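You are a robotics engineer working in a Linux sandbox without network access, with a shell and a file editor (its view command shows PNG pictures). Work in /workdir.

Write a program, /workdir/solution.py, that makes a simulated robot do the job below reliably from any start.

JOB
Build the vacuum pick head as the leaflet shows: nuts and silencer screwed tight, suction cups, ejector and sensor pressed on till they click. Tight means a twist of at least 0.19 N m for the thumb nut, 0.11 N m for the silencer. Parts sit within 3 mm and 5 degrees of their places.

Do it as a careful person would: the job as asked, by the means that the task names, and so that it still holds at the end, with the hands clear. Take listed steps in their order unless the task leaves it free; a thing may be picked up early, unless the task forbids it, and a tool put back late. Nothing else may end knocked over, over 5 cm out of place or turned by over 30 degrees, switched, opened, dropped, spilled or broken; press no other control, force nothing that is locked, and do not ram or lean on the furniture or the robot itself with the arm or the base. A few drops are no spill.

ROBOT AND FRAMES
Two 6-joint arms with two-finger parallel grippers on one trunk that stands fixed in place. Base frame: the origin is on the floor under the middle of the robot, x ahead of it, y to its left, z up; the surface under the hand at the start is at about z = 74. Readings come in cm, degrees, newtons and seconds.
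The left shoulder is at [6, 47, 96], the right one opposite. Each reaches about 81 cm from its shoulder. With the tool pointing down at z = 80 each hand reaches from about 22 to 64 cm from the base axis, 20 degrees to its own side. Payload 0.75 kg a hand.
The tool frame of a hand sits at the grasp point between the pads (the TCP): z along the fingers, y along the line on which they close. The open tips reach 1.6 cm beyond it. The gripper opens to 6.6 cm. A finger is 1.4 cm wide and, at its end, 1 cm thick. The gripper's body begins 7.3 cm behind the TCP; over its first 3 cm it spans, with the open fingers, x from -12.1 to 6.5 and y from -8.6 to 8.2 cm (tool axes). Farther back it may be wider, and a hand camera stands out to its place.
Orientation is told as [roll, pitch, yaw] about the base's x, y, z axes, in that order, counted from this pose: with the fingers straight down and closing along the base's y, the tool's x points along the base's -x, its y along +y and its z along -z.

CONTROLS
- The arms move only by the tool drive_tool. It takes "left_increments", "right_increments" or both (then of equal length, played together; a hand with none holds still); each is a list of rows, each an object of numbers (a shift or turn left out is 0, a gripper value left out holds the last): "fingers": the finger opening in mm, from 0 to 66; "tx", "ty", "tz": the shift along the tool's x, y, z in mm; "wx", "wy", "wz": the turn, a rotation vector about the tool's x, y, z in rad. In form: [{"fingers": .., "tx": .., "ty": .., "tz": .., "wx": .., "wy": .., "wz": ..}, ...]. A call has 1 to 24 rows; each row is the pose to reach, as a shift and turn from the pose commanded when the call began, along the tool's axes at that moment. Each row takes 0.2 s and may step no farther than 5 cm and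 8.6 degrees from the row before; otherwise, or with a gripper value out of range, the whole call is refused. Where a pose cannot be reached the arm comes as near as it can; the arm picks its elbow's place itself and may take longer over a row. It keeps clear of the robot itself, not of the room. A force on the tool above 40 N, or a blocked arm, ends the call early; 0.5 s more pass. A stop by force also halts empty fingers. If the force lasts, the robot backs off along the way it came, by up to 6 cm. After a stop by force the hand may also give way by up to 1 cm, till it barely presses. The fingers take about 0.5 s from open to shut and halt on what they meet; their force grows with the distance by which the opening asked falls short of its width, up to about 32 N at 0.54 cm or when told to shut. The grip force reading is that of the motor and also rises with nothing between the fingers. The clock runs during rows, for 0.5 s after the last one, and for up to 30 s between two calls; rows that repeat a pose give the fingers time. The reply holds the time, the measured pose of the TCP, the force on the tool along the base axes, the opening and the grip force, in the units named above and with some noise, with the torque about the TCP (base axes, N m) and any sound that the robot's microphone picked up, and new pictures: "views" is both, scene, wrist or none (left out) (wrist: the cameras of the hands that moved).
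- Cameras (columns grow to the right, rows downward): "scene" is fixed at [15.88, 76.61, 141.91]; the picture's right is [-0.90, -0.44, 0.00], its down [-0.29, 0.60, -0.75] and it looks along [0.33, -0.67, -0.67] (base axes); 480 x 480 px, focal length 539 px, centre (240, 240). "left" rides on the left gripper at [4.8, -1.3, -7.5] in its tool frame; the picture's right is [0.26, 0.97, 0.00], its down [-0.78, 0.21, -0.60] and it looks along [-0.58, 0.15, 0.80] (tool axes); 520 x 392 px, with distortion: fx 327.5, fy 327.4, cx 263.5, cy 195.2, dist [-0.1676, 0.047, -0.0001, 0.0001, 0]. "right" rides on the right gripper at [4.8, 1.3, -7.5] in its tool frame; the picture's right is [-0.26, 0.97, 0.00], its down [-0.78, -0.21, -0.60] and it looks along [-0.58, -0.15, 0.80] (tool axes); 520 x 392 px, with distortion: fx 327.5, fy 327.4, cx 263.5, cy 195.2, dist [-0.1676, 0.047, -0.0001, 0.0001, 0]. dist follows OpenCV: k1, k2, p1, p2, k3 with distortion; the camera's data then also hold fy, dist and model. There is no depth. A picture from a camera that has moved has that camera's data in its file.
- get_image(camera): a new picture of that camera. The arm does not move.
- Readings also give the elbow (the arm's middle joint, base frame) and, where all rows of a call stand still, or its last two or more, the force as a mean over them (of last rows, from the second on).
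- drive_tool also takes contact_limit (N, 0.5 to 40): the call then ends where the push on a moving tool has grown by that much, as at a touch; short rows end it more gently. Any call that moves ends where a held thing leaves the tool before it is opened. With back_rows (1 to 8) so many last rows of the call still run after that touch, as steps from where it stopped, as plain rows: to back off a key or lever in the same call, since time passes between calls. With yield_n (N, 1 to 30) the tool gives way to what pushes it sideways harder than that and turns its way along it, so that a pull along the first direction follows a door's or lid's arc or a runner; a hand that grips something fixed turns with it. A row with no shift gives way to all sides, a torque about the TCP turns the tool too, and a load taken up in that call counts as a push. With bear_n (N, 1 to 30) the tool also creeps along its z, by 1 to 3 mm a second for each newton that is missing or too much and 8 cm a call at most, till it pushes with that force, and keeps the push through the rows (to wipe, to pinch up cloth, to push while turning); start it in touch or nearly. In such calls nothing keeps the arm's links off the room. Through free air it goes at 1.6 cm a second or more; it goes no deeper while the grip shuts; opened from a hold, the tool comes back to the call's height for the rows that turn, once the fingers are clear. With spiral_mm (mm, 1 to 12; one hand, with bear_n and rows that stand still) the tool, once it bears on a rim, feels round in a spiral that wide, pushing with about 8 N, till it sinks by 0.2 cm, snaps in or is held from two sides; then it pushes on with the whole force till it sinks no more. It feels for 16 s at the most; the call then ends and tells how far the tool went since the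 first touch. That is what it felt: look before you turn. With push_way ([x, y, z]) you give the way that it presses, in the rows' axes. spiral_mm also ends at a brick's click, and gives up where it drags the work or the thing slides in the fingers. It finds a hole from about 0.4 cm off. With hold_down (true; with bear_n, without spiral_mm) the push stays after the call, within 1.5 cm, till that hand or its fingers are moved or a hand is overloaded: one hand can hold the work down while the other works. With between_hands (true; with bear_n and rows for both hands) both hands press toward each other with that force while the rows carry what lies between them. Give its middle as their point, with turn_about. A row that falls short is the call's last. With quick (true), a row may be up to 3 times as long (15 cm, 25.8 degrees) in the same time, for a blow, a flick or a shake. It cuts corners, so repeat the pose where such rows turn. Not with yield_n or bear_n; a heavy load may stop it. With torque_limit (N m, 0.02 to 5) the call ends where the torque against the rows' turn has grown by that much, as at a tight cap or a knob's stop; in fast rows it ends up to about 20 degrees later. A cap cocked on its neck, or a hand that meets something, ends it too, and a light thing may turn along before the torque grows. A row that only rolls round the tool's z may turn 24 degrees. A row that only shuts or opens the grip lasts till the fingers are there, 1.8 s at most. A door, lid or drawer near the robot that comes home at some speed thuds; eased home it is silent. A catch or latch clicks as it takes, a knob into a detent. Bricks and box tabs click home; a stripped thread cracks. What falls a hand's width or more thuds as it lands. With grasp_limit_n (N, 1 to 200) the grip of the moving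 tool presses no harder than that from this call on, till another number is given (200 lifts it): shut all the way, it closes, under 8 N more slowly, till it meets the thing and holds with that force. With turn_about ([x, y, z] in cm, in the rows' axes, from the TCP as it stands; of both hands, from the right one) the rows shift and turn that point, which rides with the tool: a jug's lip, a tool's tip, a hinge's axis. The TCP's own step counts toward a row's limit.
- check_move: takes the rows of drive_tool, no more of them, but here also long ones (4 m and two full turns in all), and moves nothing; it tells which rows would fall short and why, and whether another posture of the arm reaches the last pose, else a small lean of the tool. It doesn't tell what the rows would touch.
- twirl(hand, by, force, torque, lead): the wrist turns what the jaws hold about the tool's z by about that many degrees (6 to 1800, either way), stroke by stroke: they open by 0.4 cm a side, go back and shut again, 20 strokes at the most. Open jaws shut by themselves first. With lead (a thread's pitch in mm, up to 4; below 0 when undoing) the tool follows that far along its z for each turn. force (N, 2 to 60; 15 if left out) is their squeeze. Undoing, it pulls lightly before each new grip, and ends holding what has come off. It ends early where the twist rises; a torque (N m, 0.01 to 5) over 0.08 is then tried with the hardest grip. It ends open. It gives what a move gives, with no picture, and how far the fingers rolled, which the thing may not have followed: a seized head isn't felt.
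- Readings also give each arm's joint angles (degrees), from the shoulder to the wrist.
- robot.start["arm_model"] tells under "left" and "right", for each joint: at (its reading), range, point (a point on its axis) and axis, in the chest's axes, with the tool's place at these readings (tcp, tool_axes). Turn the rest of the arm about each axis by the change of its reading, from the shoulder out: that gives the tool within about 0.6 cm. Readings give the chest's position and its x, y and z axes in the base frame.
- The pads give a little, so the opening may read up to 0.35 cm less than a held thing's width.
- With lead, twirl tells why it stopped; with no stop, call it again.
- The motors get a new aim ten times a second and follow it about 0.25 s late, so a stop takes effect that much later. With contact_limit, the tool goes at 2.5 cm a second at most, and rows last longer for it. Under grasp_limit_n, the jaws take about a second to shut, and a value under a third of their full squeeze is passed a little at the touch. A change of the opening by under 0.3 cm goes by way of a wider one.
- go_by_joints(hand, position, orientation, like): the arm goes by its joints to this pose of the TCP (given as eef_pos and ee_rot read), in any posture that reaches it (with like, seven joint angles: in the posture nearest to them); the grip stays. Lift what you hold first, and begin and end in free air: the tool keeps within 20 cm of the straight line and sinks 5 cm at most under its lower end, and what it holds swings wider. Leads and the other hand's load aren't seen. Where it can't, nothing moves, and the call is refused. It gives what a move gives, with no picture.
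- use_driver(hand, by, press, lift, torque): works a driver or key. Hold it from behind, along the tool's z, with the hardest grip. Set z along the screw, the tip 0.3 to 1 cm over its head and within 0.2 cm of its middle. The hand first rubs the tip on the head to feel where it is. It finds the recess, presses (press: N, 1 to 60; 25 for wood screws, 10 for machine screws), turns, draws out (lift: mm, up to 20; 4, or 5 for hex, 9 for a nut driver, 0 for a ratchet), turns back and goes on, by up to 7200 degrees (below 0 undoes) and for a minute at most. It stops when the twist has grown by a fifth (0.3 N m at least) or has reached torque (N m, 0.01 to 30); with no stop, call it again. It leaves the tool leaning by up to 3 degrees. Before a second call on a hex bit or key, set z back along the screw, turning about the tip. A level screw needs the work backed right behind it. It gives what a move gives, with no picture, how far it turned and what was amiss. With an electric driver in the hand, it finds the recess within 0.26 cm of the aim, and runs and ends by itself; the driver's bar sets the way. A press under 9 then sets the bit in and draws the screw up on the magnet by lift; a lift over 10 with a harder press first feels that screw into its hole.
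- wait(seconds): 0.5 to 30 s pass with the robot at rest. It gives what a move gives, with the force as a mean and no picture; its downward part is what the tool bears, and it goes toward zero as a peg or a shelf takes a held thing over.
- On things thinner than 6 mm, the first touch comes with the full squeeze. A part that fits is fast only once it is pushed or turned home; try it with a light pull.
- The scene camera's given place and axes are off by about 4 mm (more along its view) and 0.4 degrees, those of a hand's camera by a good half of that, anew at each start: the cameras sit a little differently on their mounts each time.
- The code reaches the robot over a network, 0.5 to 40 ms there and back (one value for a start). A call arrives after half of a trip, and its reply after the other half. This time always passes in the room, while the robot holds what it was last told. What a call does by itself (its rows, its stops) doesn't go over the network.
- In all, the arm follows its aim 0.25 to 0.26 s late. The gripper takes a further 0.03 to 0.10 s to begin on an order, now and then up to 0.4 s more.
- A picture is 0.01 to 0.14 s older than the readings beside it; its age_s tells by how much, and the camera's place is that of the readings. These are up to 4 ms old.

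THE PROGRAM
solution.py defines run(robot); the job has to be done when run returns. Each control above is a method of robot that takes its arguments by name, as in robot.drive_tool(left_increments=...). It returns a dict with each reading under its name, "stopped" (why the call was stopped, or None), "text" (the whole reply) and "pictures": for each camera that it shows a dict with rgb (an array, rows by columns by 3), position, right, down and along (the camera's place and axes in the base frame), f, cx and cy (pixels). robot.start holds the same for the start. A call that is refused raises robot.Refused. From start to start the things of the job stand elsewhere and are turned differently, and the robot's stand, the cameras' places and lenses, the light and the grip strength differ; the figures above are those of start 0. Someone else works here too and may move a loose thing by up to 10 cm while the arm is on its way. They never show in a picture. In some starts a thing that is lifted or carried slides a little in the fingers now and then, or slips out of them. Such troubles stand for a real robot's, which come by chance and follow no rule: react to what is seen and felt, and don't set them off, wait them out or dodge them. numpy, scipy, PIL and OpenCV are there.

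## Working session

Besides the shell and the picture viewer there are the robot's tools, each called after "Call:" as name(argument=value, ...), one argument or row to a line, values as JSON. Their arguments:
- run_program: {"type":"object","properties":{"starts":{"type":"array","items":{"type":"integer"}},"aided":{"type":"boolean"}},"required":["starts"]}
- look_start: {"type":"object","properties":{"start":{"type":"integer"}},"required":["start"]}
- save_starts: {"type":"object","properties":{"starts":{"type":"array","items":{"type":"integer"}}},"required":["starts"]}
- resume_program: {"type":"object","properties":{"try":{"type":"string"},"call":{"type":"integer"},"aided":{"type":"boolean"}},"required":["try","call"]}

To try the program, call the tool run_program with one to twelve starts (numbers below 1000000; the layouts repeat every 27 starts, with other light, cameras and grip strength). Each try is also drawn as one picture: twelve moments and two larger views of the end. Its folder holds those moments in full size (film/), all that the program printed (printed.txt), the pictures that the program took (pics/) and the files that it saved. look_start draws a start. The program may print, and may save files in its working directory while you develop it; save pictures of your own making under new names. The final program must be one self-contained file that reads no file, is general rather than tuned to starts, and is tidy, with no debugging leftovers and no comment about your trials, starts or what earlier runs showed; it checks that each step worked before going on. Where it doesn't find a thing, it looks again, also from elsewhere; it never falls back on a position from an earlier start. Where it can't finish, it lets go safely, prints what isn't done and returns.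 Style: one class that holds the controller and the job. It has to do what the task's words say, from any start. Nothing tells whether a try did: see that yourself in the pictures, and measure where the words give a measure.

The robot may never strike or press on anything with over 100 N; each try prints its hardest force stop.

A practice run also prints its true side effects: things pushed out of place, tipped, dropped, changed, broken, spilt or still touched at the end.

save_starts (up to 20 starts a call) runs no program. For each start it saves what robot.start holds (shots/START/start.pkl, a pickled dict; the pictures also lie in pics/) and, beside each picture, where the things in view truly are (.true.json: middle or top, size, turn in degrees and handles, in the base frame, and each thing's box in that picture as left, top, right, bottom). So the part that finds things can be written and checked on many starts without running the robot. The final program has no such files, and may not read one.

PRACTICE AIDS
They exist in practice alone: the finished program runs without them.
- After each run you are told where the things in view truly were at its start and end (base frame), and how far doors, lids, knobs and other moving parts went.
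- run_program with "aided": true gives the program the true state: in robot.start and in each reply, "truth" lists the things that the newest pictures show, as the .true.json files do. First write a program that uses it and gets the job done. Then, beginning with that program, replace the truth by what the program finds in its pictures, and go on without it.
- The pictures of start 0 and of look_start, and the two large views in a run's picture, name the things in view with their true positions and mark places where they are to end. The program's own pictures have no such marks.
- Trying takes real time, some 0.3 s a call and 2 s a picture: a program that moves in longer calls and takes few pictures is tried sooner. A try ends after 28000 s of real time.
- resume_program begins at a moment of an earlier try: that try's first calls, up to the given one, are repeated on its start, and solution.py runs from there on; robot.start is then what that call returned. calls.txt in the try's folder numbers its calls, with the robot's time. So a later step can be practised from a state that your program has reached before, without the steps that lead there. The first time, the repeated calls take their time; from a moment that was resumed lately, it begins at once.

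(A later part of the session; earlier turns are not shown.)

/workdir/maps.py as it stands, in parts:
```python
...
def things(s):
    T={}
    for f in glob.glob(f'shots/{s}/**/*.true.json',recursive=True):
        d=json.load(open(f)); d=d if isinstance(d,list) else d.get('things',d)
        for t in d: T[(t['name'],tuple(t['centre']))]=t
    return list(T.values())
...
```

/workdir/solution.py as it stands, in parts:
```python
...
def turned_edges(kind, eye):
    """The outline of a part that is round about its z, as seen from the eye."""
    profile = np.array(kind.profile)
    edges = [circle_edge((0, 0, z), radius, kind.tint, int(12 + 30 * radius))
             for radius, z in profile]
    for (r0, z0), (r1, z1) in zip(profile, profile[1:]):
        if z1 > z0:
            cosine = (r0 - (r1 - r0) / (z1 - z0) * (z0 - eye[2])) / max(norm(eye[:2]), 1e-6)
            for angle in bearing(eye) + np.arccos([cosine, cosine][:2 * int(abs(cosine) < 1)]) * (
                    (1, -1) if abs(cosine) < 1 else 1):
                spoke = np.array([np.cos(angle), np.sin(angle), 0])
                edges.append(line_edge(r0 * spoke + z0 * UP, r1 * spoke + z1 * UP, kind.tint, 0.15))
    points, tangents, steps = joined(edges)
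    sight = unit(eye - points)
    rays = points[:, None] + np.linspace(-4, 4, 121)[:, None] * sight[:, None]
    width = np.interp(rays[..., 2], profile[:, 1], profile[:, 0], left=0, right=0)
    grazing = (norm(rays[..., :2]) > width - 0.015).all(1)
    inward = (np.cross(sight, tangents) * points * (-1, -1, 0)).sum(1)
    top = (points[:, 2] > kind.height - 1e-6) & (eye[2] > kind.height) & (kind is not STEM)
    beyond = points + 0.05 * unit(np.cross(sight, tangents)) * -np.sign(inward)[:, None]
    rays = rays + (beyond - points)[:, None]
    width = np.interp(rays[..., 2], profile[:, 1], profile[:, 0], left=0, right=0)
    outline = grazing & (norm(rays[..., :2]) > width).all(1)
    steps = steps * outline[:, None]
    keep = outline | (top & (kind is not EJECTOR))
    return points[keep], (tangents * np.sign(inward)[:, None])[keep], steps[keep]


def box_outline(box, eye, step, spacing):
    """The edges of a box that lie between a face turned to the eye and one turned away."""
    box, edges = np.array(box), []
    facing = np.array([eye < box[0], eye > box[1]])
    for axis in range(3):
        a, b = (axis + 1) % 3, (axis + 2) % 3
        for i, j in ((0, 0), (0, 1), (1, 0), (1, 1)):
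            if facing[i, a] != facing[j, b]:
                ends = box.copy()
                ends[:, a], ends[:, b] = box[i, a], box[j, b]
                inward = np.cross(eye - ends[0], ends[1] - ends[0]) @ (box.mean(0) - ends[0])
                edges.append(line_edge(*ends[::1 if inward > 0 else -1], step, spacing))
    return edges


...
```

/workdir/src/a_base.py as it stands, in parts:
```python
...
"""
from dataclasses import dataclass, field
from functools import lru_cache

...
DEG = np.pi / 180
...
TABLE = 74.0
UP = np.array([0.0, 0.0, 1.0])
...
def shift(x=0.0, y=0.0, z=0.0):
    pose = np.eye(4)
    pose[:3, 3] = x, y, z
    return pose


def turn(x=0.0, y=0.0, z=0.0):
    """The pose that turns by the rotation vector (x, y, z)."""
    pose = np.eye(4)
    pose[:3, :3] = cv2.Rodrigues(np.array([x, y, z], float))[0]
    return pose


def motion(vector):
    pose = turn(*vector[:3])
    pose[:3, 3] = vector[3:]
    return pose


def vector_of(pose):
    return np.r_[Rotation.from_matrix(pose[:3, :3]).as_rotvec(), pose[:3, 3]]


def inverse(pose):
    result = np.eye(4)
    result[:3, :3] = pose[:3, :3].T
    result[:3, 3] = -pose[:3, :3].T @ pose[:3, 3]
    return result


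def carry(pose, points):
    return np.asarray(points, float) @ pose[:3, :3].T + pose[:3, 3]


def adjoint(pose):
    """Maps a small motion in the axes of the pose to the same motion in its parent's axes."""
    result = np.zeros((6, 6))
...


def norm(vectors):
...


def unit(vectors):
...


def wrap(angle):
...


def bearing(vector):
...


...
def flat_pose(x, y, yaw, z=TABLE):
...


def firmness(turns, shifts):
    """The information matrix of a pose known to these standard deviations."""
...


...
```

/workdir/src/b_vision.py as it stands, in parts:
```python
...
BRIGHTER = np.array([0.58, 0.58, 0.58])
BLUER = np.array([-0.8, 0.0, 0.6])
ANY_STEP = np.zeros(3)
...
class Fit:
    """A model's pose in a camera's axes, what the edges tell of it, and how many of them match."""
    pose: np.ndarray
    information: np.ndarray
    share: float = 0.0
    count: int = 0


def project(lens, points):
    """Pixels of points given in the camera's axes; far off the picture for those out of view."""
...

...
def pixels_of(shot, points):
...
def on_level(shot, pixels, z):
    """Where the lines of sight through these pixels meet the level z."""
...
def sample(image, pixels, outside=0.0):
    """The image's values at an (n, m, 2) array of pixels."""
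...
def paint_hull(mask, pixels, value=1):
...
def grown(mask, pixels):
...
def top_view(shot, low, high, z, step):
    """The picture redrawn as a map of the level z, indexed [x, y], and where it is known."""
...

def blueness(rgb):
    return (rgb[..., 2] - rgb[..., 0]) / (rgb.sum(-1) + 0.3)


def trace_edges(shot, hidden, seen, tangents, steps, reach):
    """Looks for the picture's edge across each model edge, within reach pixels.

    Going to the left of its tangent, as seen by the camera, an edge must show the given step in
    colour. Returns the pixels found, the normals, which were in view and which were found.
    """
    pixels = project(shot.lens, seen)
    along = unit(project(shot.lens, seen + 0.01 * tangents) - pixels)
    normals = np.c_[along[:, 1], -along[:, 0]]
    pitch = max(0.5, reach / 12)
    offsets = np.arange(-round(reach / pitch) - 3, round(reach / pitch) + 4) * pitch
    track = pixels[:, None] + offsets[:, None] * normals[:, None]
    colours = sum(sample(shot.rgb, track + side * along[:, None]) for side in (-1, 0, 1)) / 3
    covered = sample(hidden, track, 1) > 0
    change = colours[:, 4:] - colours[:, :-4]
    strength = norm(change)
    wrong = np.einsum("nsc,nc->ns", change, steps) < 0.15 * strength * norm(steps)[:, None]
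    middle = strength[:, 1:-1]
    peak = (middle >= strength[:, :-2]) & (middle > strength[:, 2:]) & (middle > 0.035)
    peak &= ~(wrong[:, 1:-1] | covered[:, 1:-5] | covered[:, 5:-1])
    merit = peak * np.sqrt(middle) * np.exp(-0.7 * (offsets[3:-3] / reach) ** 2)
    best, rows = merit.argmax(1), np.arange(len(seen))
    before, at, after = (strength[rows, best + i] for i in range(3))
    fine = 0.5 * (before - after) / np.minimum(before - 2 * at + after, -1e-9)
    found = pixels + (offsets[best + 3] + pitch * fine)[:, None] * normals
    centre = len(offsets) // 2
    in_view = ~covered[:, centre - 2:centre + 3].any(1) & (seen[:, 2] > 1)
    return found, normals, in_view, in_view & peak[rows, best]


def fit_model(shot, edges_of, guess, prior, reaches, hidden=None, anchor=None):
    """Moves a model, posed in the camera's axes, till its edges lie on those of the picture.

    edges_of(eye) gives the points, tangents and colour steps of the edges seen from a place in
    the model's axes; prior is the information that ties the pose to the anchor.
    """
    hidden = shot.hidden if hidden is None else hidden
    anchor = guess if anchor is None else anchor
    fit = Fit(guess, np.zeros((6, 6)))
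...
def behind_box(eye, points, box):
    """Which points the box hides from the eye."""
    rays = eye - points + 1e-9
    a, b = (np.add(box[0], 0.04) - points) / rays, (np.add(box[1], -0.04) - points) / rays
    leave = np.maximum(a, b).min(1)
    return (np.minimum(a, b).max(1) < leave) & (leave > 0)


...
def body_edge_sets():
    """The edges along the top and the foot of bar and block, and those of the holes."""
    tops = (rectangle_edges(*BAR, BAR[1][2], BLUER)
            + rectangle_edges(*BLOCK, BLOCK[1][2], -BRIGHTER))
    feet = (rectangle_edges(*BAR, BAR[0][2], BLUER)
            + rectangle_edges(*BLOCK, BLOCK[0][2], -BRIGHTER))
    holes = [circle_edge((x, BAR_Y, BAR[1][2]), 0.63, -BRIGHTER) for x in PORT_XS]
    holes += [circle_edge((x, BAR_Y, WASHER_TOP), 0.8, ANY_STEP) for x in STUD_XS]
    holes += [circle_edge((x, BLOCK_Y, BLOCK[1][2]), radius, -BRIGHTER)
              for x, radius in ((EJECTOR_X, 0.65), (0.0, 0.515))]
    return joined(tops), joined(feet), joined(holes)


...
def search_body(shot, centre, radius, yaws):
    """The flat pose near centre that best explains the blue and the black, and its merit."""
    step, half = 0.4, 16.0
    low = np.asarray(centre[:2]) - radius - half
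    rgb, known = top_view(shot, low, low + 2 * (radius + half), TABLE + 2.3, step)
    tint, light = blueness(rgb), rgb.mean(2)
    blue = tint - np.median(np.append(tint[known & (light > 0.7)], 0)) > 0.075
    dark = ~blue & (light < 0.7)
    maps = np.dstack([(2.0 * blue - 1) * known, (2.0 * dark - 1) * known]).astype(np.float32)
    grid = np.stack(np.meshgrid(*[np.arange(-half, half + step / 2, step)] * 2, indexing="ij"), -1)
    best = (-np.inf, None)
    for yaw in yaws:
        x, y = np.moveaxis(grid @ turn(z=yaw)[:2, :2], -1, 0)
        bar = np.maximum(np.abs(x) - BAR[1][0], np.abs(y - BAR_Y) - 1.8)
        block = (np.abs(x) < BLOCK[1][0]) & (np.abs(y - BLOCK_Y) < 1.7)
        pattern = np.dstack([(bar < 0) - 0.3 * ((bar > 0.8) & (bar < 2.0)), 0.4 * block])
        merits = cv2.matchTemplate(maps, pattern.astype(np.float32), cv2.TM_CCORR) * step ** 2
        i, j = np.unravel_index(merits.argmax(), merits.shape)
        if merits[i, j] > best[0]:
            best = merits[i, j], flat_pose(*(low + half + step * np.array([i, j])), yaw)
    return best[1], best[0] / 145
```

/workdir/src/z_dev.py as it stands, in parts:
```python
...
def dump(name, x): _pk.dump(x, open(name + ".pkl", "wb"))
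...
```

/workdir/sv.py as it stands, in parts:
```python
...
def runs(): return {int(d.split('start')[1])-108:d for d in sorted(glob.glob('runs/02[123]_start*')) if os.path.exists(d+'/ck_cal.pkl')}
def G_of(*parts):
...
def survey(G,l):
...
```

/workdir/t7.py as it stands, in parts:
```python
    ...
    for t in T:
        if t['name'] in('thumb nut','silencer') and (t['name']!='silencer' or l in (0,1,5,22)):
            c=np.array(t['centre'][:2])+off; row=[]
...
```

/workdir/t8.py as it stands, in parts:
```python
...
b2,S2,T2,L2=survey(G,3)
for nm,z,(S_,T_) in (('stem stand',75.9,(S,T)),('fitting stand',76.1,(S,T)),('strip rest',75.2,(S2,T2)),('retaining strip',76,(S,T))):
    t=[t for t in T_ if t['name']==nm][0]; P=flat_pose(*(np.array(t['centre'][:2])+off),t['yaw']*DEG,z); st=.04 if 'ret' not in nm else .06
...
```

View /workdir/tmp/a.png

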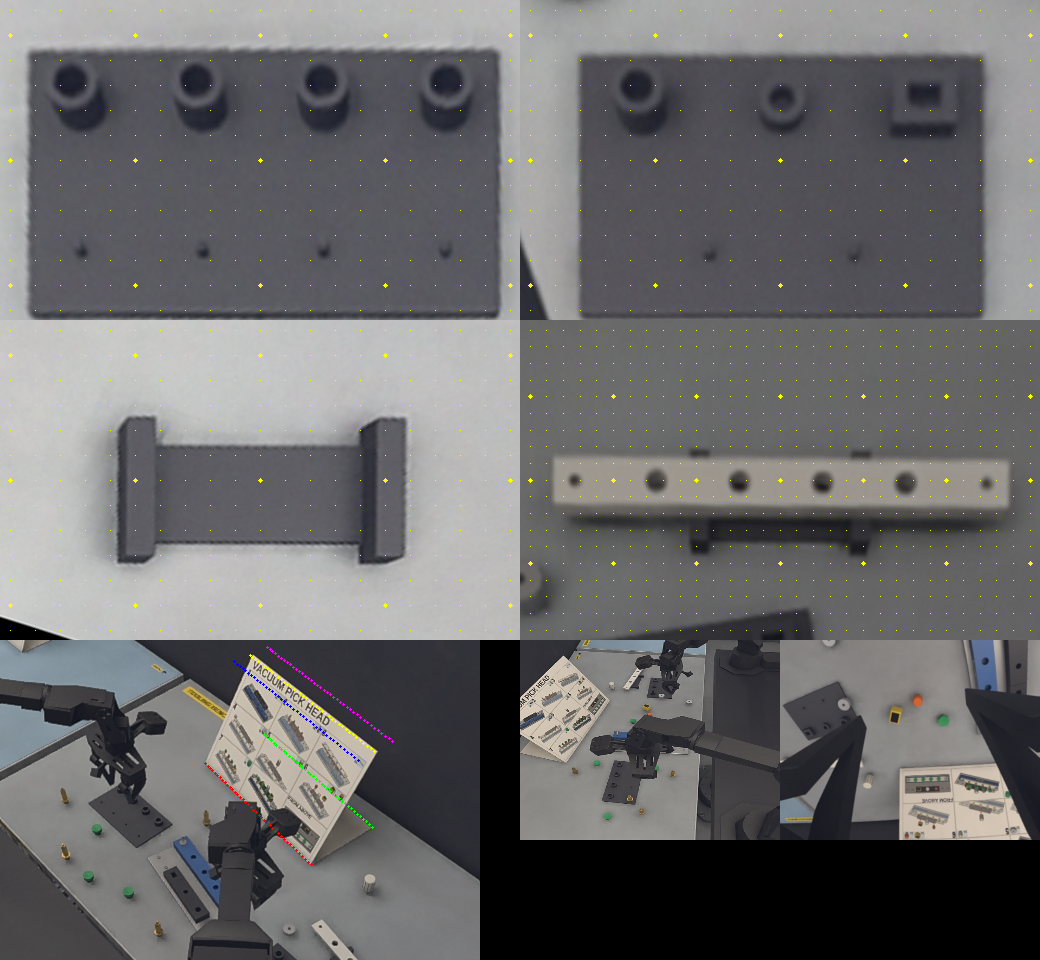

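```bash
cd /workdir && mkdir -p old && cp -r src old/src1 && python3 - <<'EOF'
s=open('src/b_vision.py').read()
head=s[:s.index('def fit_model')]
head=head.replace('''    """A model's pose in a camera's axes, what the edges tell of it, and how many of them match."""''','''    """A model's pose, what the edges tell of it, and what share and number of them match."""''')
head=head.replace('def trace_edges(shot, hidden, seen, tangents, steps, reach):','def trace_edges(shot, seen, tangents, steps, reach):').replace('sample(hidden, track, 1)','sample(shot.hidden, track, 1)')
head=head.replace('''def blueness(rgb):
    return (rgb[..., 2] - rgb[..., 0]) / (rgb.sum(-1) + 0.3)


''','')
head+='''def match_edges(shot, edges_of, pose, reach):
    """The model points that have a picture edge near them, those edges, and how many are in view."""
    local = inverse(shot.camera) @ pose
    points, tangents, steps = edges_of(shot, pose)
    if not len(points):
        return points, points[:, :2], points[:, :2], 0
    found, normals, in_view, good = trace_edges(
        shot, carry(local, points), tangents @ local[:3, :3].T, steps, reach)
    return points[good], found[good], normals[good], in_view.sum()


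def fit_model(shots, edges_of, guess, prior, reaches, anchor=None):
    """Moves a model till its edges lie on those of the pictures.

    edges_of(shot, pose) gives the points, tangents and colour steps of the edges that a shot
    would show; prior is the information that ties the pose to the anchor, or else to the guess.
    """
    anchor = guess if anchor is None else anchor
    fit = Fit(guess, np.zeros((6, 6)))
    for reach in reaches:
        matches = [match_edges(shot, edges_of, fit.pose, reach) for shot in shots]
        scale = max(0.4, reach / 4)
        for _ in range(3):
            fit.information, counts = np.zeros((6, 6)), []
            pull = -prior @ vector_of(inverse(anchor) @ fit.pose)
            for shot, (points, found, normals, _) in zip(shots, matches):
                local = inverse(shot.camera) @ fit.pose
                seen = carry(local, points)
                pixels = project(shot.lens, seen)
                misses = ((found - pixels) * normals).sum(1)
                nudged = project(shot.lens, seen + 1e-3 * local[:3, :3].T[:, None])
                slopes = ((nudged - pixels) * normals).sum(2).T / 1e-3
                slopes = np.c_[np.cross(points, slopes), slopes]
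                weights = 1 / (scale ** 2 + misses ** 2)
                fit.information += slopes.T @ (slopes * weights[:, None])
                pull += slopes.T @ (weights * misses)
                counts.append(int((np.abs(misses) < 0.5 + 0.2 * reach).sum()))
            fit.pose = fit.pose @ motion(np.linalg.solve(fit.information + prior, pull))
        fit.count = sum(counts)
        fit.share = np.mean([count / max(match[3], 20) for count, match in zip(counts, matches)])
    return fit


def line_edge(start, end, step, spacing=0.5):
    start, end = np.asarray(start, float), np.asarray(end, float)
    count = max(2, int(norm(end - start) / spacing))
    points = start + (end - start) * (np.arange(count)[:, None] + 1) / (count + 1)
    return points, np.tile(unit(end - start), (count, 1)), np.tile(step, (count, 1))


def circle_edge(centre, radius, step, count=20):
    """A level circle; step is the change of colour into it, seen from above."""
    angles = np.arange(count) * 2 * np.pi / count
    spokes = np.c_[np.cos(angles), np.sin(angles), np.zeros(count)]
    return np.add(centre, radius * spokes), np.cross(UP, spokes), np.tile(step, (count, 1))


def rectangle_edges(low, high, z, step, spacing=0.5):
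    corners = [(low[0], low[1], z), (high[0], low[1], z), (high[0], high[1], z),
               (low[0], high[1], z)]
    return [line_edge(corners[i - 1], corners[i], step, spacing) for i in range(4)]


def joined(edges):
    return tuple(np.concatenate(column) for column in zip(*edges))


def chosen(edges, which):
    return tuple(column[which] for column in edges)
'''
open('src/b_vision.py','w').write(head)
EOF
cat > src/c_parts.py <<'EOF'


# ---------------------------------------------------------------------------- shapes

@dataclass(frozen=True, eq=False)
class Solid:
    """A box, or a cylinder about its z."""
    pose: np.ndarray
    half: np.ndarray
    is_round: bool = False


@dataclass(frozen=True, eq=False)
class Kind:
    """A sort of thing. Its frame lies at the middle of its underside, z up as it is mounted.

    solids are the room it takes. Its outline is that of a profile of (radius, z) corners turned
    about z, or of boxes, and shows the tint above the height plug. Marks are dark spots on its
    top and underside. A grip is (x, y, z, turn about z, width); symmetry is the number of turns
    about z that leave it the same.
    """
    name: str
    solids: tuple
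    profile: tuple = ()
    boxes: tuple = ()
    tint: tuple = (0.0, 0.0, 0.0)
    plug: float = 0.0
    top_marks: tuple = ()
    under_marks: tuple = ()
    grips: tuple = ()
    symmetry: int = 24
    most_lean: float = 180.0


@dataclass(eq=False)
class Thing:
    kind: Kind
    pose: np.ndarray
    merit: float = 1.0


@dataclass(frozen=True, eq=False)
class Seat:
    """A part's place on the body, how far above it the part enters, and how it is made fast."""
    kind: Kind
    pose: np.ndarray
    travel: float
    clicks: bool = False
    twist: float = 0.0


def block(low, high):
    return Solid(shift(*np.add(low, high) / 2), np.subtract(high, low) / 2)


def post(x, y, radius, top):
    return Solid(shift(x, y, top / 2), np.array([radius, radius, top / 2]), True)


def turned(name, profile, grip, width, **more):
    radius, height = np.max(profile, 0)
    return Kind(name, (post(0, 0, radius, height),), profile, grips=((0, 0, grip, 0, width),),
                **more)


def hole(x, y, z, radius, count=20):
    return circle_edge((x, y, z), radius, -BRIGHTER, count)


PLATE = ((-14.5, -5.65, 0.0), (14.5, 5.65, 0.6))
BAR = ((-14.0, -4.6, 0.6), (14.0, -1.0, 2.6))
BLOCK = ((-7.5, 1.6, 0.6), (7.5, 5.0, 2.45))
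BAR_Y, BLOCK_Y, WASHER_TOP, STUD_TOP = -2.8, 3.3, 2.93, 4.8
PORT_XS, STUD_XS = (-7.5, -2.5, 2.5, 7.5), (-12.4, 12.4)
EJECTOR_X, SENSOR_X = -5.5, 5.5
HOUSING = ((-1.36, -1.06, 0.92), (1.36, 1.06, 3.26))
STRIP_BOX = ((-13.7, -1.4, 0.0), (13.7, 1.4, 0.8))
STEM_TRAY = ((-9.8, -5.5, 0.0), (9.8, 5.5, 0.6))
FITTING_TRAY = ((-8.5, -5.5, 0.0), (8.5, 5.5, 0.6))
REST_BOXES = (((-4.4, -2.0, 0.0), (4.4, 2.0, 0.3)), ((-5.6, -2.8, 0.0), (-4.4, 2.8, 1.2)),
              ((4.4, -2.8, 0.0), (5.6, 2.8, 1.2)))

BODY = Kind("body", (block(*PLATE), block(*BAR), block(*BLOCK),
                     *(post(x, BAR_Y, 0.35, STUD_TOP) for x in STUD_XS)),
            grips=tuple((x, BAR_Y, 1.8, face, 3.6) for x in (-10, -5, 0, 5, 10) for face in (0, 180)),
            symmetry=1, most_lean=35)
STEM = turned("stem", ((0.55, 0), (0.55, 1.2), (0.95, 1.2), (0.95, 1.45), (0.6, 1.45), (0.6, 4.2),
                       (0.25, 4.55), (0.25, 5.1), (0.15, 5.2)), 3.2, 1.2, tint=(0.55, 0.25, -0.8))
CUP = turned("cup", ((0.75, 0), (0.75, 0.7), (1.08, 1.0), (1.08, 1.2), (0.85, 1.4), (1.15, 1.8),
                     (1.15, 1.9)), 1.4, 2.3, tint=(-0.65, 0.75, -0.1),
             under_marks=(hole(0, 0, 0, 0.3),))
NUT = turned("nut", ((0.6, 0), (0.6, 0.4), (1.27, 0.4), (1.27, 1.5)), 0.95, 2.5,
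             top_marks=(hole(0, 0, 1.5, 0.32, 30),), under_marks=(hole(0, 0, 0, 0.32, 30),))
SILENCER = turned("silencer", ((0.45, 0), (0.45, 0.7), (1.25, 0.7), (1.25, 4.25), (1.05, 4.5)),
                  3.0, 2.5)
EJECTOR = turned("ejector", ((0.55, 0), (0.55, 1.35), (0.95, 1.35), (0.95, 3.05), (0.83, 3.2)),
                 2.4, 1.9, tint=(0.8, -0.25, -0.55), plug=1.35)
SENSOR = Kind("sensor", (block((-1.4, -1.1, 0), (1.4, 1.1, 3.3)),),
              boxes=(HOUSING, ((-0.68, -0.48, 0), (0.68, 0.48, 0.92))), tint=(0.5, 0.3, -0.8),
              plug=0.92, top_marks=tuple(rectangle_edges((-1.05, -0.78), (1.05, 0.78), 3.3,
                                                         -BRIGHTER, 0.15)),
              grips=((0, 0, 2.3, 0, 2.2), (0, 0, 2.3, 90, 2.8)), symmetry=2)
STRIP = Kind("strip", (block(*STRIP_BOX),), boxes=(STRIP_BOX,),
             top_marks=tuple(hole(x, 0, 0.8, 0.7 if x in PORT_XS else 0.37, 16)
                             for x in PORT_XS + STUD_XS),
             grips=((0, 0, 0.5, 0, 2.8),), symmetry=2, most_lean=35)
STEM_STAND = Kind("stem stand", (block(*STEM_TRAY), *(post(x, 3, 1.05, 1.9) for x in PORT_XS),
                                 *(post(x, -3, 0.3, 1.4) for x in PORT_XS)),
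                  boxes=(STEM_TRAY,), tint=-BRIGHTER,
                  top_marks=tuple(hole(x, 3, 1.9, 0.62) for x in PORT_XS))
FITTING_STAND = Kind("fitting stand", (block(*FITTING_TRAY), post(-5.7, 3, 1.05, 2.1),
                                       post(0, 3, 0.95, 1.6), block((4.4, 1.9, 0), (7, 4.1, 1.7)),
                                       *(post(x, -3, 0.3, 1.4) for x in (-2.9, 2.9))),
                     boxes=(FITTING_TRAY,), tint=-BRIGHTER,
                     top_marks=(hole(-5.7, 3, 2.1, 0.65), hole(0, 3, 1.5, 0.5),
                                hole(5.7, 3, 1.6, 0.6)))
STRIP_REST = Kind("strip rest", tuple(block(*box) for box in REST_BOXES), boxes=REST_BOXES,
                  tint=-BRIGHTER)
BOARD = turn(-28 * DEG) @ shift(0, 4, 15)
LEAFLET = Kind("leaflet", (Solid(BOARD, np.array([21.3, 4.0, 15.3])),))
UNSEEN = Kind("unseen", (block((-50, -70, 0), (30, 70, 9)), Solid(BOARD, np.array([70, 4.0, 15.3]))))

SEATS = (*(Seat(STEM, shift(x, BAR_Y, 1.4), 1.2) for x in PORT_XS),
         Seat(STRIP, shift(0, BAR_Y, WASHER_TOP), 3.67),
         *(Seat(NUT, shift(x, BAR_Y, 3.73), 1.07, twist=0.19) for x in STUD_XS),
         Seat(SILENCER, shift(0, BLOCK_Y, 1.75), 0.7, twist=0.11),
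         Seat(EJECTOR, shift(EJECTOR_X, BLOCK_Y, 1.1), 1.35, clicks=True),
         Seat(SENSOR, shift(SENSOR_X, BLOCK_Y, 1.55), 0.9, clicks=True),
         *(Seat(CUP, shift(x, BAR_Y, 6.05), 0.55, clicks=True) for x in PORT_XS))


def corners_of(solid):
    count = 12 if solid.is_round else 4
    angles = (np.arange(count) + 0.5) * 2 * np.pi / count
    ring = np.c_[np.cos(angles), np.sin(angles)] / np.cos(np.pi / count)
    return carry(solid.pose, np.array([(x, y, z) for x, y in ring for z in (-1, 1)]) * solid.half)


def middle_of(thing):
    return (thing.pose @ thing.kind.solids[0].pose)[:3, 3]


def distance_to(solid, pose, points):
    """How far the points lie outside a solid of a thing that has this pose."""
    local = np.abs(carry(inverse(pose @ solid.pose), points))
    if solid.is_round:
        excess = np.stack([norm(local[..., :2]), local[..., 2]], -1) - solid.half[1:]
    else:
        excess = local - solid.half
    return norm(np.maximum(excess, 0)) + np.minimum(excess.max(-1), 0)


def room_at(things, points):
    """How far each point is from the nearest of the things."""
    room = np.full(np.shape(points)[:-1], 99.0)
    for thing in things:
        for solid in thing.kind.solids:
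            room = np.minimum(room, distance_to(solid, thing.pose, points))
    return room


def silhouettes(shot, things):
    mask = np.zeros_like(shot.hidden)
    for thing in things:
        for solid in thing.kind.solids:
            corners = carry(inverse(shot.camera) @ thing.pose, corners_of(solid))
            if not solid.is_round:
                corners = np.linspace(corners[:, None], corners[None], 7).reshape(-1, 3)
            ahead = corners[corners[:, 2] > 0.5 * norm(corners[:, :2])]
            if len(ahead) > 2:
                paint_hull(mask, project(shot.lens, ahead))
    return mask


def masked(shot, things, margin=1):
    """The shot with these things hidden too."""
    return replace(shot, hidden=shot.hidden | grown(silhouettes(shot, things), margin))


# ---------------------------------------------------------------------------- edges of shapes

def eye_of(shot, pose):
    return (inverse(pose) @ shot.camera)[:3, 3]


def behind_box(eye, points, box):
    """Which points the box hides from the eye."""
    rays = eye - points + 1e-9
    a, b = (np.add(box[0], 0.04) - points) / rays, (np.add(box[1], -0.04) - points) / rays
    leave = np.maximum(a, b).min(1)
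    return (np.minimum(a, b).max(1) < leave) & (leave > 0)


@lru_cache
def rings_of(kind):
    return joined([circle_edge((0, 0, z), radius, kind.tint, int(12 + 30 * radius))
                   for radius, z in kind.profile])


def turned_outline(kind, eye):
    """The outline of a part that is round about its z, as seen from the eye."""
    radii, heights = np.array(kind.profile).T
    edges = [rings_of(kind)]
    for (r0, z0), (r1, z1) in zip(kind.profile, kind.profile[1:]):
        apart = r0 + (r1 - r0) * (eye[2] - z0) / max(z1 - z0, 1e-9)
        if z1 > z0 + 0.2 and abs(apart) < norm(eye[:2]):
            for side in (1, -1):
                spoke = turn(z=bearing(eye) + side * np.arccos(apart / norm(eye[:2])))[:3, 0]
                edges.append(line_edge(r0 * spoke + z0 * UP, r1 * spoke + z1 * UP, kind.tint, 0.15))
    points, tangents, steps = joined(edges)
    sight = unit(eye - points) + 1e-9
    left = unit(np.cross(sight, tangents))
    inward = np.where((left * points)[:, :2].sum(1) < 0, 1, -1)[:, None]
    beside = points - 0.025 * inward * left
    nearest = -(beside * sight)[:, :2].sum(1) / norm(sight[:, :2]) ** 2
    along = np.c_[(heights - beside[:, 2:]) / sight[:, 2:], nearest]
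    rays = beside[:, None] + along[..., None] * sight[:, None]
    widths = np.c_[np.tile(radii, (len(rays), 1)), np.interp(rays[:, -1, 2], heights, radii, 0, 0)]
    return chosen((points, tangents * inward, steps), (norm(rays[..., :2]) > widths).all(1))


def box_outline(box, eye, step):
    """The edges of a box that lie between a face turned to the eye and one turned away."""
    box, edges = np.array(box), []
    spacing = np.clip(np.ptp(box, axis=0).max() / 20, 0.15, 0.5)
    facing = np.array([eye < box[0], eye > box[1]])
    for axis in range(3):
        a, b = (axis + 1) % 3, (axis + 2) % 3
        for i, j in ((0, 0), (0, 1), (1, 0), (1, 1)):
            if facing[i, a] != facing[j, b]:
                ends = box.copy()
                ends[:, a], ends[:, b] = box[i, a], box[j, b]
                inward = np.cross(eye - ends[0], ends[1] - ends[0]) @ (box.mean(0) - ends[0])
                edges.append(line_edge(*ends[::1 if inward > 0 else -1], step, spacing))
    return edges


def edges_of_kind(kind, shot, pose):
    """All that the shot would show of the edges of a thing in this pose."""
    eye = eye_of(shot, pose)
    edges = [turned_outline(kind, eye)] if kind.profile else [hole(0, 0, 0, 0, 0)]
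    for box in kind.boxes:
        edges += box_outline(box, eye, kind.tint)
    points, tangents, steps = joined(edges)
    edges = [(points, tangents, steps * (points[:, 2:] >= kind.plug))]
    for marks, side in ((kind.top_marks, 1), (kind.under_marks, -1)):
        edges += [(points, side * tangents, steps) for points, tangents, steps in marks
                  if side * unit(eye - points[0])[2] > 0.3]
    edges = joined(edges)
    for box in kind.boxes:
        edges = chosen(edges, ~behind_box(eye, edges[0], box))
    return edges


@lru_cache
def body_edge_sets():
    """The edges along the top and the foot of bar and block, and those of the holes."""
    tops = (rectangle_edges(*BAR, BAR[1][2], BLUER)
            + rectangle_edges(*BLOCK, BLOCK[1][2], -BRIGHTER))
    feet = (rectangle_edges(*BAR, BAR[0][2], BLUER)
            + rectangle_edges(*BLOCK, BLOCK[0][2], -BRIGHTER))
    holes = [hole(x, BAR_Y, BAR[1][2], 0.63) for x in PORT_XS]
    holes += [circle_edge((x, BAR_Y, WASHER_TOP), 0.8, ANY_STEP) for x in STUD_XS]
    holes += [hole(EJECTOR_X, BLOCK_Y, BLOCK[1][2], 0.65), hole(0, BLOCK_Y, BLOCK[1][2], 0.515)]
    return joined(tops), joined(feet), joined(holes)


def body_edges(shot, pose, details=True):
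    """The body's outline in a shot; with details also its inner edges and holes."""
    eye = eye_of(shot, pose)
    tops, feet, holes = body_edge_sets()
    facing = (np.cross(tops[1], UP) * (eye - tops[0])).sum(1) > 0
    sets = [chosen(tops, ~facing), chosen(feet, facing)]
    if details:
        sets += [holes, chosen((tops[0], tops[1], 0 * tops[2]), facing)]
    edges = joined(sets)
    return chosen(edges, ~behind_box(eye, edges[0], BAR) & ~behind_box(eye, edges[0], BLOCK))


def fit_thing(shots, kind, guess, prior, reaches, anchor=None):
    edges_of = body_edges if kind is BODY else partial(edges_of_kind, kind)
    return fit_model(shots, edges_of, guess, prior, reaches, anchor)


# ---------------------------------------------------------------------------- the gripper

FINGER_OUTLINE = (((1.539, 1.779, -2.0), (0.812, 0.213, 1.627)),
                  ((0.526, -0.007, 1.627), (-0.158, -0.013, 1.62)),
                  ((-0.158, -0.013, 1.62), (-2.206, 0.559, -4.0)))
FINGER_BLADE = np.array([(0.82, 0, 1.63), (0.82, 0.21, 1.63), (-0.16, 0, 1.63),
                         (-0.16, 0.2, 1.63), (1.95, 2.65, -4.0), (2.2, 0.2, -4.3),
                         (-3.2, 0.8, -6.7), (-3.2, 2.6, -6.7), (1.0, 2.6, -6.7)])
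FINGER_KNUCKLE = np.array([(1.65 + 1.15 * np.cos(a), y, -4.9 + 1.15 * np.sin(a))
                           for a in np.arange(12) * np.pi / 6 for y in (0.45, 2.7)]
                          + [(x, y, -7.0) for x in (0.0, 2.2) for y in (0.6, 2.7)])
# Rows of z, lowest x, highest x and thickness.
FINGER_SECTIONS = np.array([(-7.3, -3.2, 2.4, 2.7), (-5.8, -2.9, 2.8, 2.7), (-4.5, -2.4, 2.8, 2.7),
                            (-3.2, -1.9, 1.9, 2.3), (-2.0, -1.5, 1.6, 1.8), (-1.0, -1.1, 1.35, 1.4),
                            (-0.2, -0.8, 1.2, 1.1), (0.5, -0.55, 1.05, 0.85),
                            (1.1, -0.35, 0.95, 0.65), (1.62, -0.2, 0.85, 0.5)])
# Rows of x, y, z and radius: rail, camera, counterweight and wrist.
PALM_BALLS = np.array([(x, y, -8.7, 1.5) for x in (-1.0, 1.0) for y in np.linspace(-7.2, 7.2, 9)]
                      + [(5.3, y, -8.3, 1.4) for y in (-1.3, 0.0, 1.3)]
                      + [(x, y, -11.7, 2.3) for x in (-10.0, -7.0, -4.0) for y in (-0.8, 0.8)]
                      + [(-1.0, 0.0, z, 4.3) for z in (-13.0, -17.0, -21.0)])


def on_finger(points, gap, side):
    return np.add(points, (0, gap / 2, 0)) * (1, side, 1)


def finger_edges(shot, _):
    return joined([line_edge(*on_finger(ends, shot.gap, side)[::side], -BRIGHTER, 0.2)
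                   for side in (1, -1) for ends in FINGER_OUTLINE])


def finger_mask(lens, shape, mount, gap, margin):
    mask = np.zeros(shape, np.uint8)
    for side in (1, -1):
        for piece in (FINGER_BLADE, FINGER_KNUCKLE):
            corners = carry(inverse(mount), on_finger(piece, gap, side))
            between = np.linspace(corners[:, None], corners[None], 5).reshape(-1, 3)
            paint_hull(mask, project(lens, between))
    return grown(mask, margin)


def edges_past_fingers(kind, shot, pose):
    """The edges of a part between the fingers that these do not hide, all in the tool's axes."""
    edges = edges_of_kind(kind, shot, pose)
    points = carry(pose, edges[0])
    x, y, z = np.linspace(points, shot.camera[:3, 3], 40)[1:30].T
    low, high, thick = (np.interp(z, FINGER_SECTIONS[:, 0], column)
                        for column in FINGER_SECTIONS.T[1:])
    depth = np.abs(y) - shot.gap / 2
    inside = (z < 1.7) & (x > low) & (x < high + 0.05) & (depth > -0.03) & (depth < thick)
    return chosen(edges, ~inside.any(1))


def finger_points(narrow, wide):
    """Points round the room that the fingers take between these two openings."""
    return np.array([(x, side * y, z) for z, low, high, thick in FINGER_SECTIONS
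                     for x in np.linspace(low, high, 2 + int((high - low) / 1.1))
                     for y in (narrow / 2, (narrow + wide) / 4 + thick / 2, wide / 2 + thick)
                     for side in (1, -1)])
EOF
cat > src/c_scene.py <<'EOF'


# ---------------------------------------------------------------------------- finding things

MAP_LOW, MAP_HIGH, MAP_STEP = np.array([4.0, -78.0]), np.array([98.0, 78.0]), 0.4
FLAT = firmness((0.05 * DEG, 0.05 * DEG, 4 * DEG), (1.0, 1.0, 0.03))
FREE = firmness(12 * DEG, 1.0)


def map_points():
    axes = [np.arange(low, high, MAP_STEP) for low, high in zip(MAP_LOW, MAP_HIGH)]
    return np.stack(np.meshgrid(*axes, [TABLE], indexing="ij"), -1)[:, :, 0]


def map_value(grid, points):
    cells = np.rint((np.asarray(points)[..., :2] - MAP_LOW) / MAP_STEP).astype(int)
    return grid[tuple(np.moveaxis(np.clip(cells, 0, np.subtract(grid.shape[:2], 1)), -1, 0))]


def mosaic(shots, z):
    """A map of the level z, each place from the camera most nearly over it, and where it is known."""
    points = map_points()
    rgb, nearest = np.zeros(points.shape, np.float32), np.full(points.shape[:2], np.inf)
    for shot in shots:
        view, known = top_view(shot, MAP_LOW, MAP_HIGH, z, MAP_STEP)
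        away = np.where(known, norm(points[..., :2] - shot.camera[:2, 3]), np.inf)
        rgb[away < nearest] = view[away < nearest]
        nearest = np.minimum(nearest, away)
    return rgb, nearest < np.inf


def hues(rgb):
    """Brightness, and how green, how red and how yellow the colours are beside the table's."""
    light = rgb.mean(-1)
    red, green, blue = np.moveaxis(rgb, -1, 0) / (light + 0.15)
    return light, green - np.maximum(red, blue), red - green, np.minimum(red, green) - blue


def outside(box, x, y):
    """How far places lie outside a box, seen from above."""
    (left, near, _), (right, far, _) = box
    return np.maximum(np.maximum(left - x, x - right), np.maximum(near - y, y - far))


def ringed(distance):
    """A pattern that asks for a feature within a shape, and for its lack round it."""
    return (distance < 0) - 0.7 * ((distance > 0.3) & (distance < 1.8))


def search_map(features, pattern, half, yaws, allowed=True):
    """The flat pose at which a pattern(x, y) best fits maps of features, and its merit up to 1."""
    cells = int(half / MAP_STEP)
    grid = MAP_STEP * np.moveaxis(np.mgrid[-cells:cells + 1, -cells:cells + 1], 0, -1)
    features = np.pad(np.dstack(features).astype(np.float32), ((cells,), (cells,), (0,)))
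    best = (-np.inf, None)
    for yaw in yaws:
        weights = np.dstack(pattern(*np.moveaxis(grid @ turn(z=yaw)[:2, :2], -1, 0)))
        weights = (weights / np.abs(weights).sum()).astype(np.float32)
        merits = np.where(allowed, cv2.matchTemplate(features, weights, cv2.TM_CCORR), -1)
        cell = np.unravel_index(merits.argmax(), merits.shape)
        if merits[cell] > best[0]:
            best = merits[cell], flat_pose(*(MAP_LOW + MAP_STEP * np.array(cell)), yaw)
    return best[1], best[0]


def search_body(shots, centre, radius, yaws):
    """The flat pose near centre that best explains the blue and the black, and its merit."""
    rgb, known = mosaic(shots, TABLE + 2.3)
    light = rgb.mean(2)
    tint = (rgb[..., 2] - rgb[..., 0]) / (3 * light + 0.3)
    blue = tint - np.median(np.append(tint[known & (light > 0.7)], 0)) > 0.075
    dark = ~blue & (light < 0.7)

    def pattern(x, y):
        bar = outside(BAR, x, y)
        return [(bar < 0) - 0.3 * ((bar > 0.8) & (bar < 2.0)), 0.4 * (outside(BLOCK, x, y) < 0)]

    return search_map([(2 * blue - 1) * known, (2 * dark - 1) * known], pattern, 16, yaws,
                      norm(map_points()[..., :2] - centre[:2]) < radius)


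def nearest_shots(shots, point, count):
    """The best few views of a point, all from one camera."""
    ring = point + np.array([(0, 0, 0), (2, 0, 0), (-2, 0, 0), (0, 2, 0), (0, -2, 0)])
    hidden = [(sample(shot.hidden, pixels_of(shot, ring)[None], 1) > 0).mean() for shot in shots]
    order = np.argsort([norm(shot.camera[:3, 3] - point) + 30 * share
                        for shot, share in zip(shots, hidden)])
    return [shots[i] for i in order if shots[i].hand == shots[order[0]].hand
            and (hidden[i] < 0.3 or i == order[0])][:count]


def find_table(shots):
    """A map of how far each place lies within the table's edge."""
    rgb, known = mosaic(shots, TABLE)
    grey = known & (rgb.mean(2) > 0.76) & (np.ptp(rgb, axis=2) < 0.14)
    grey = cv2.morphologyEx(grey.astype(np.uint8), cv2.MORPH_OPEN, np.ones((7, 7), np.uint8))
    _, labels, stats, _ = cv2.connectedComponentsWithStats(grey)
    middles = map_points()[..., 1]
    wide = [i for i in range(1, len(stats)) if stats[i, cv2.CC_STAT_AREA] > 1500
            and np.abs(middles[labels == i]).min() < 45]
    table = np.zeros_like(grey)
    paint_hull(table, np.argwhere(np.isin(labels, wide))[:, ::-1])
    return MAP_STEP * cv2.distanceTransform(np.pad(table, 1), cv2.DIST_L2, 5)[1:-1, 1:-1]


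def find_leaflet(shots):
    """The leaflet, by the foot of its cream board; its frame lies at the middle of that foot."""
    rgb, known = mosaic(shots, TABLE)
    light, _, _, yellow = hues(rgb)
    cream = (light > 0.8) & (yellow > 0.035) & (yellow < 0.3)
    foot = ((-21, 0, 0), (21, 9, 0))

    def pattern(x, y):
        return [(y < 2.5) * ringed(outside(foot, x, y)) + 0.2 * (outside(foot, x, y) < 0)]

    pose, merit = search_map([(2 * cream - 1) * known], pattern, 24, np.arange(-125, -54) * DEG,
                             map_points()[..., 0] > 50)
    return Thing(LEAFLET, pose, merit)


def find_flat_things(shots, table, others):
    """The two stands, the strip's rest and the strip."""
    rgb, known = mosaic([masked(shot, others) for shot in shots], TABLE + 0.8)
    light, _, _, yellow = hues(rgb)
    known &= table > 0
    dark = np.clip((0.68 - light) / 0.08, -1, 1) * (known & (np.ptp(rgb, axis=2) < 0.2))
    found, points, yaws = [], map_points(), np.arange(-180, 0, 4) * DEG
    for kind in (STEM_STAND, FITTING_STAND, STRIP_REST):
        def pattern(x, y, boxes=kind.boxes):
            return [ringed(np.min([outside(box, x, y) for box in boxes], 0))]

        pose, merit = search_map([dark * (light < 1.2)], pattern, 13, yaws)
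        if merit > 0.3:
            views = nearest_shots(shots, pose[:3, 3], 2)
            fits = [fit_thing(views, kind, pose @ turn(z=yaw), FLAT, (8, 5, 3, 2))
                    for yaw in (0, np.pi)]
            found.append(Thing(kind, max(fits, key=lambda fit: fit.share).pose, merit))
            dark[room_at(found[-1:], points) < 1.0] = 0
    return found


def find_strip(shots, table, others):
    rgb, known = mosaic([masked(shot, others) for shot in shots], TABLE + 1.5)
    light, _, _, yellow = hues(rgb)
    pale = np.clip(3 * (light - 1.05) + 12 * np.minimum(yellow - 0.03, 0.05), -1, 1)

    def pattern(x, y):
        return [ringed(outside(STRIP_BOX, x, y))]

    pose, merit = search_map([pale * known * (table > 0)], pattern, 16, np.arange(0, 180, 2) * DEG)
    views = []
    for x in (-9, 0, 9):
        views += [shot for shot in nearest_shots(shots, carry(pose, (x, 0, 1)), 2)
                  if not any(shot is view for view in views)]
    fit = max((fit_thing(views, STRIP, pose @ shift(z=z) @ turn(roll * DEG), FREE, (10, 6, 4, 3, 2))
               for z, roll in ((0, 0), (1.2, 0), (0.6, 25), (0.6, -25))), key=lambda fit: fit.share)
    return Thing(STRIP, fit.pose, fit.share)


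def lowest_point(kind, pose):
    if kind.profile:
        return carry(pose, rings_of(kind)[0])[:, 2].min()
    return min(carry(pose, corners_of(block(*box)))[:, 2].min() for box in kind.boxes)


def attitudes(kind):
    """The ways a part may stand or lie, upright first."""
    spins = [turn(z=a * DEG) for a in ((0,) if kind.profile else range(0, 180, 30))]
    rolls = [turn(z=a * DEG) for a in ((0,) if kind.profile else (0, 90))]
    return (spins + [spin @ turn(np.pi) for spin in spins]
            + [turn(z=a * DEG) @ turn(np.pi / 2) @ roll for a in range(0, 360, 30) for roll in rolls]
            + [turn(z=a * DEG) @ turn(np.pi / 4) for a in range(0, 360, 45)] * (kind is NUT))


def posed_at(kind, attitude, middle):
    return shift(*middle) @ attitude @ inverse(kind.solids[0].pose)


def recognise(shots, kind, sighting, trays):
    """The pose of a part of this kind that best explains what is seen along a line of sight.

    sighting(z) gives the place where that line crosses the level z.
    """
    best, reach = None, 0.8 * shots[0].lens[0] / norm(shots[0].camera[:3, 3] - sighting(TABLE))
    reaches = (min(reach, 16), min(reach, 16) / 2, 3, 2)
    floor = TABLE + 0.6 * (room_at(trays, sighting(TABLE + 1.2) * (1, 1, 0) + TABLE * UP) < 0)
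    for attitude in attitudes(kind):
        upright = attitude[2, 2] > 0.99
        if best is not None and best.share > 0.75 and not upright:
            break
        z = floor - lowest_point(kind, posed_at(kind, attitude, (0, 0, 0)))
        guess = posed_at(kind, attitude, sighting(z))
        to_part = adjoint(inverse(guess) @ shift(*sighting(z)))
        tilt = 0.3 * DEG if abs(attitude[2, 2]) > 0.99 else 8 * DEG
        spread = to_part @ np.linalg.inv(firmness((tilt, tilt, 20 * DEG), (1, 1, 0.15))) @ to_part.T
        fit = fit_thing(shots, kind, guess, np.linalg.inv(spread), reaches)
        fit.share -= 0.08 * (not upright)
        if best is None or fit.share > best.share:
            best = fit
    return Thing(kind, best.pose, best.share)


def spots_in(shot, known, trays, table):
    """Pixels that show something new on the table, each with the kinds that it may be."""
    rgb = cv2.GaussianBlur(shot.rgb, (0, 0), 0.8)
    light, green, red, yellow = hues(rgb)
    rows, columns = np.indices(light.shape)
    ground = on_level(shot, np.dstack([columns, rows]), TABLE + 1)
    scale = shot.lens[0] / norm(ground - shot.camera[:3, 3])
    free = (map_value(table, ground) > 0) & (masked(shot, known, 3).hidden == 0)
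    on_tray = silhouettes(shot, trays)
    tints = ((green > 0.14, (CUP,)), (red > 0.4, (EJECTOR,)),
             ((yellow > 0.25) & (red < 0.4) & (green < 0.1), (STEM, SENSOR)))
    tinted = np.any([mask for mask, _ in tints], 0).astype(np.uint8)
    plain = free & (grown(tinted, 7) == 0)
    detail = (light - cv2.GaussianBlur(light, (0, 0), 3)) * (plain & (grown(on_tray, 7) == 0))
    rough = cv2.GaussianBlur(detail ** 2, (0, 0), 5) > 0.022 ** 2
    pale = (grown(1 - on_tray, 3) == 0) & (light > 0.72)
    for mask, kinds in tints + (((rough | pale) & plain, (NUT, SILENCER)),):
        mask = cv2.morphologyEx((mask & free).astype(np.uint8), cv2.MORPH_CLOSE, np.ones((5, 5)))
        _, _, stats, centres = cv2.connectedComponentsWithStats(mask)
        for area, centre in zip(stats[1:, cv2.CC_STAT_AREA], centres[1:]):
            if 0.8 < area / scale[int(centre[1]), int(centre[0])] ** 2 < 30:
                yield centre, kinds


def find_parts(shots, known, trays, table):
    """The small loose parts that the shots show, the likeliest first."""
    spots = [(norm(on_level(shot, pixel, TABLE) - shot.camera[:3, 3]), len(kinds), shot, pixel, kinds)
             for shot in shots for pixel, kinds in spots_in(shot, known, trays, table)]
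    parts = []
    for _, _, shot, pixel, kinds in sorted(spots, key=lambda spot: (NUT in spot[4], spot[0])):
        line = np.array([on_level(shot, pixel, TABLE + z) for z in np.arange(0.5, 3.6, 0.5)])
        if room_at([part for part in parts if part.merit > 0.35], line).min() > 0.5:
            views = [shot] + [view for view in nearest_shots(shots, line[2], 2)
                              if view is not shot and view.hand == shot.hand][:1]
            parts.append(max((recognise(views, kind, partial(on_level, shot, pixel), trays)
                              for kind in kinds), key=lambda part: part.merit))
    return sorted(parts, key=lambda part: -part.merit)
EOF
sed -i 's/from dataclasses import dataclass, field/from dataclasses import dataclass, replace/; s/from functools import lru_cache/from functools import lru_cache, partial/' src/a_base.py
cat > t9.py <<'EOF'
from sv import *
G=G_of('a_base','b_vision','c_parts','c_scene','d_ctrl'); globals().update({k:v for k,v in G.items() if k[0]!='_'})
NAME={'stem':'brass stem','cup':'suction cup','nut':'thumb nut','silencer':'silencer','ejector':'ejector cartridge','sensor':'vacuum sensor','strip':'retaining strip','leaflet':'pick head leaflet'}
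cv2.setNumThreads(1)
def one(l):
    b,S,T,L=survey(G,l); off=b.body[:2,3]-[t for t in T if 'body' in t['name']][0]['centre'][:2]; t0=time.time()
    table=find_table(S); leaf=find_leaflet(S); body=Thing(BODY,b.body); flat=find_flat_things(S,table,[body,leaf]); strip=find_strip(S,table,[body,leaf]); t1=time.time()
    parts=find_parts(S,[body,leaf,strip],flat,table); t2=time.time()
    out=f'L{l} {t1-t0:.0f}+{t2-t1:.0f}s edge {map_points()[...,0][table[:,195]>0].min():.0f} '; used=set(); cnt={}
    N={'stem':4,'cup':4,'nut':2}; lo=1
    for p in [leaf,strip]+flat+parts:
        n=p.kind.name; c=middle_of(p) if p is not leaf else carry(p.pose,(0,9.65,0)); cand=[t for t in T if t['name']==NAME.get(n,n)]
        cnt[n]=cnt.get(n,0)+1
        if not cand: out+=f'[{n} {p.merit:.2f} no truth] ' if p.merit<.5 else ''; continue
        t=min(cand,key=lambda t:norm(c[:2]-t['centre'][:2])); d=norm(c[:2]-off-t['centre'][:2]); tilt=np.degrees(np.arccos(min(1,p.pose[2,2]))); dy=np.degrees(wrap(bearing(p.pose[:3,0])-t['yaw']*DEG))
        if n in('strip','sensor','strip rest'): dy=(dy+90)%180-90
        if d>2.5 or id(t) in used:
            if p.merit>.3: out+=f'[extra {n} {c[:2].round()} {p.merit:.2f}] '
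            continue
        used.add(id(t)); bad=d>1 or abs(tilt-t['tilt'])>12 or (not p.kind.profile and abs(dy)>4 and t['tilt']<40) or p.merit<.45 or (p in parts+[strip] and abs(c[2]-t['centre'][2])>.45)
        if bad: out+=f'[{n} d{d:.1f} dz{c[2]-t["centre"][2]:.1f} tilt{tilt:.0f}/{t["tilt"]} dyaw{dy:.0f} m{p.merit:.2f}] '
    for t in T:
        if id(t) not in used and 'body' not in t['name']: out+=f'[MISS {t["name"]} {t["centre"]}] '
    pickle.dump((table,[(p.kind.name,p.pose,p.merit) for p in [leaf,strip]+flat+parts]),open(f'tmp/scene{l}.pkl','wb'))
    return out
if __name__=='__main__':
    from multiprocessing import Pool
    ls=[int(a) for a in sys.argv[1:]] or list(runs())
    with Pool(2) as P:
        for o in P.imap(one,ls): print(o,flush=True)
EOF
python3 t9.py 0 1 3 5
```

```text
L0 4+54s edge 22 [extra stem stand [ 41. -27.] 0.80] [extra fitting stand [46. 31.] 0.76] [extra strip rest [ 82. -13.] 0.36] [nut d0.4 dz0.2 tilt35/0 dyaw-132 m0.68] [stem d0.2 dz0.6 tilt0/0 dyaw115 m0.63] [extra stem [86. 44.] 0.48] [extra nut [ 51. -34.] 0.41] [extra nut [86. 32.] 0.39] [extra nut [ 43. -18.] 0.39] [extra nut [ 29. -37.] 0.39] [extra nut [89. 39.] 0.38] [extra silencer [52. -7.] 0.38] [extra nut [ 51. -30.] 0.38] [extra silencer [50. -9.] 0.37] [extra nut [67. 12.] 0.36] [extra nut [89. 36.] 0.35] [extra nut [ 75. -13.] 0.33] [extra nut [ 76. -13.] 0.30] [MISS fitting stand [40.5, -27.0, 75.0]] [MISS stem stand [45.5, 32.0, 74.9]] [MISS strip rest [52.6, -34.7, 74.6]] 
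L1 3+50s edge 14 [cup d0.4 dz0.3 tilt52/0 dyaw-137 m0.73] [cup d0.3 dz0.4 tilt55/0 dyaw-118 m0.72] [extra nut [52.  7.] 0.52] [extra stem [86. 39.] 0.52] [extra nut [16.  1.] 0.51] [nut d0.8 dz0.6 tilt73/0 dyaw47 m0.50] [extra stem [86. 42.] 0.47] [extra silencer [ 83. -22.] 0.47] [extra nut [89. 32.] 0.45] [extra stem [ 86. -58.] 0.42] [extra nut [51. 18.] 0.41] [extra silencer [ 75. -17.] 0.41] [extra silencer [85. 29.] 0.40] [extra silencer [18. 23.] 0.38] [extra nut [ 84. -16.] 0.35] [extra nut [ 54. -33.] 0.34] [extra nut [ 55. -43.] 0.33] [extra silencer [ 18. -23.] 0.33] [extra silencer [ 54. -45.] 0.32] [extra nut [10. 54.] 0.31] [extra nut [54. -7.] 0.30] 
L3 2+31s edge 22 [strip d0.1 dz0.0 tilt17/0 dyaw-0 m0.95] [cup d0.6 dz0.4 tilt58/0 dyaw113 m0.64] [extra stem [87. 38.] 0.59] [cup d0.7 dz0.4 tilt63/0 dyaw-140 m0.58] [extra stem [ 86. -57.] 0.52] [extra nut [64. 11.] 0.51] [extra stem [88. 42.] 0.50] [extra nut [82. 24.] 0.45] [extra nut [89. 30.] 0.38] [extra nut [90. 31.] 0.33] [extra silencer [ 50. -10.] 0.32] 
L5 3+43s edge 14 [extra silencer [17.  4.] 0.66] [extra silencer [49. -7.] 0.59] [extra nut [ 29. -21.] 0.58] [extra stem [ 86. -57.] 0.56] [extra stem [86. 38.] 0.53] [nut d1.0 dz0.2 tilt37/43 dyaw-177 m0.53] [extra stem [86. 41.] 0.50] [extra silencer [ 55. -29.] 0.46] [extra silencer [19. 23.] 0.45] [extra silencer [ 75. -17.] 0.43] [extra nut [ 54. -27.] 0.42] [extra nut [89. 32.] 0.42] [extra silencer [ 29. -17.] 0.42] [extra silencer [89. 35.] 0.40] [extra nut [ 88. -26.] 0.39] [extra silencer [ 53. -23.] 0.38] [extra nut [62. 26.] 0.38] [extra nut [10. 55.] 0.34] [extra nut [17. 18.] 0.32] [extra nut [ 88. -22.] 0.31] [MISS silencer [29.3, -19.8, 76.2]] 
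```

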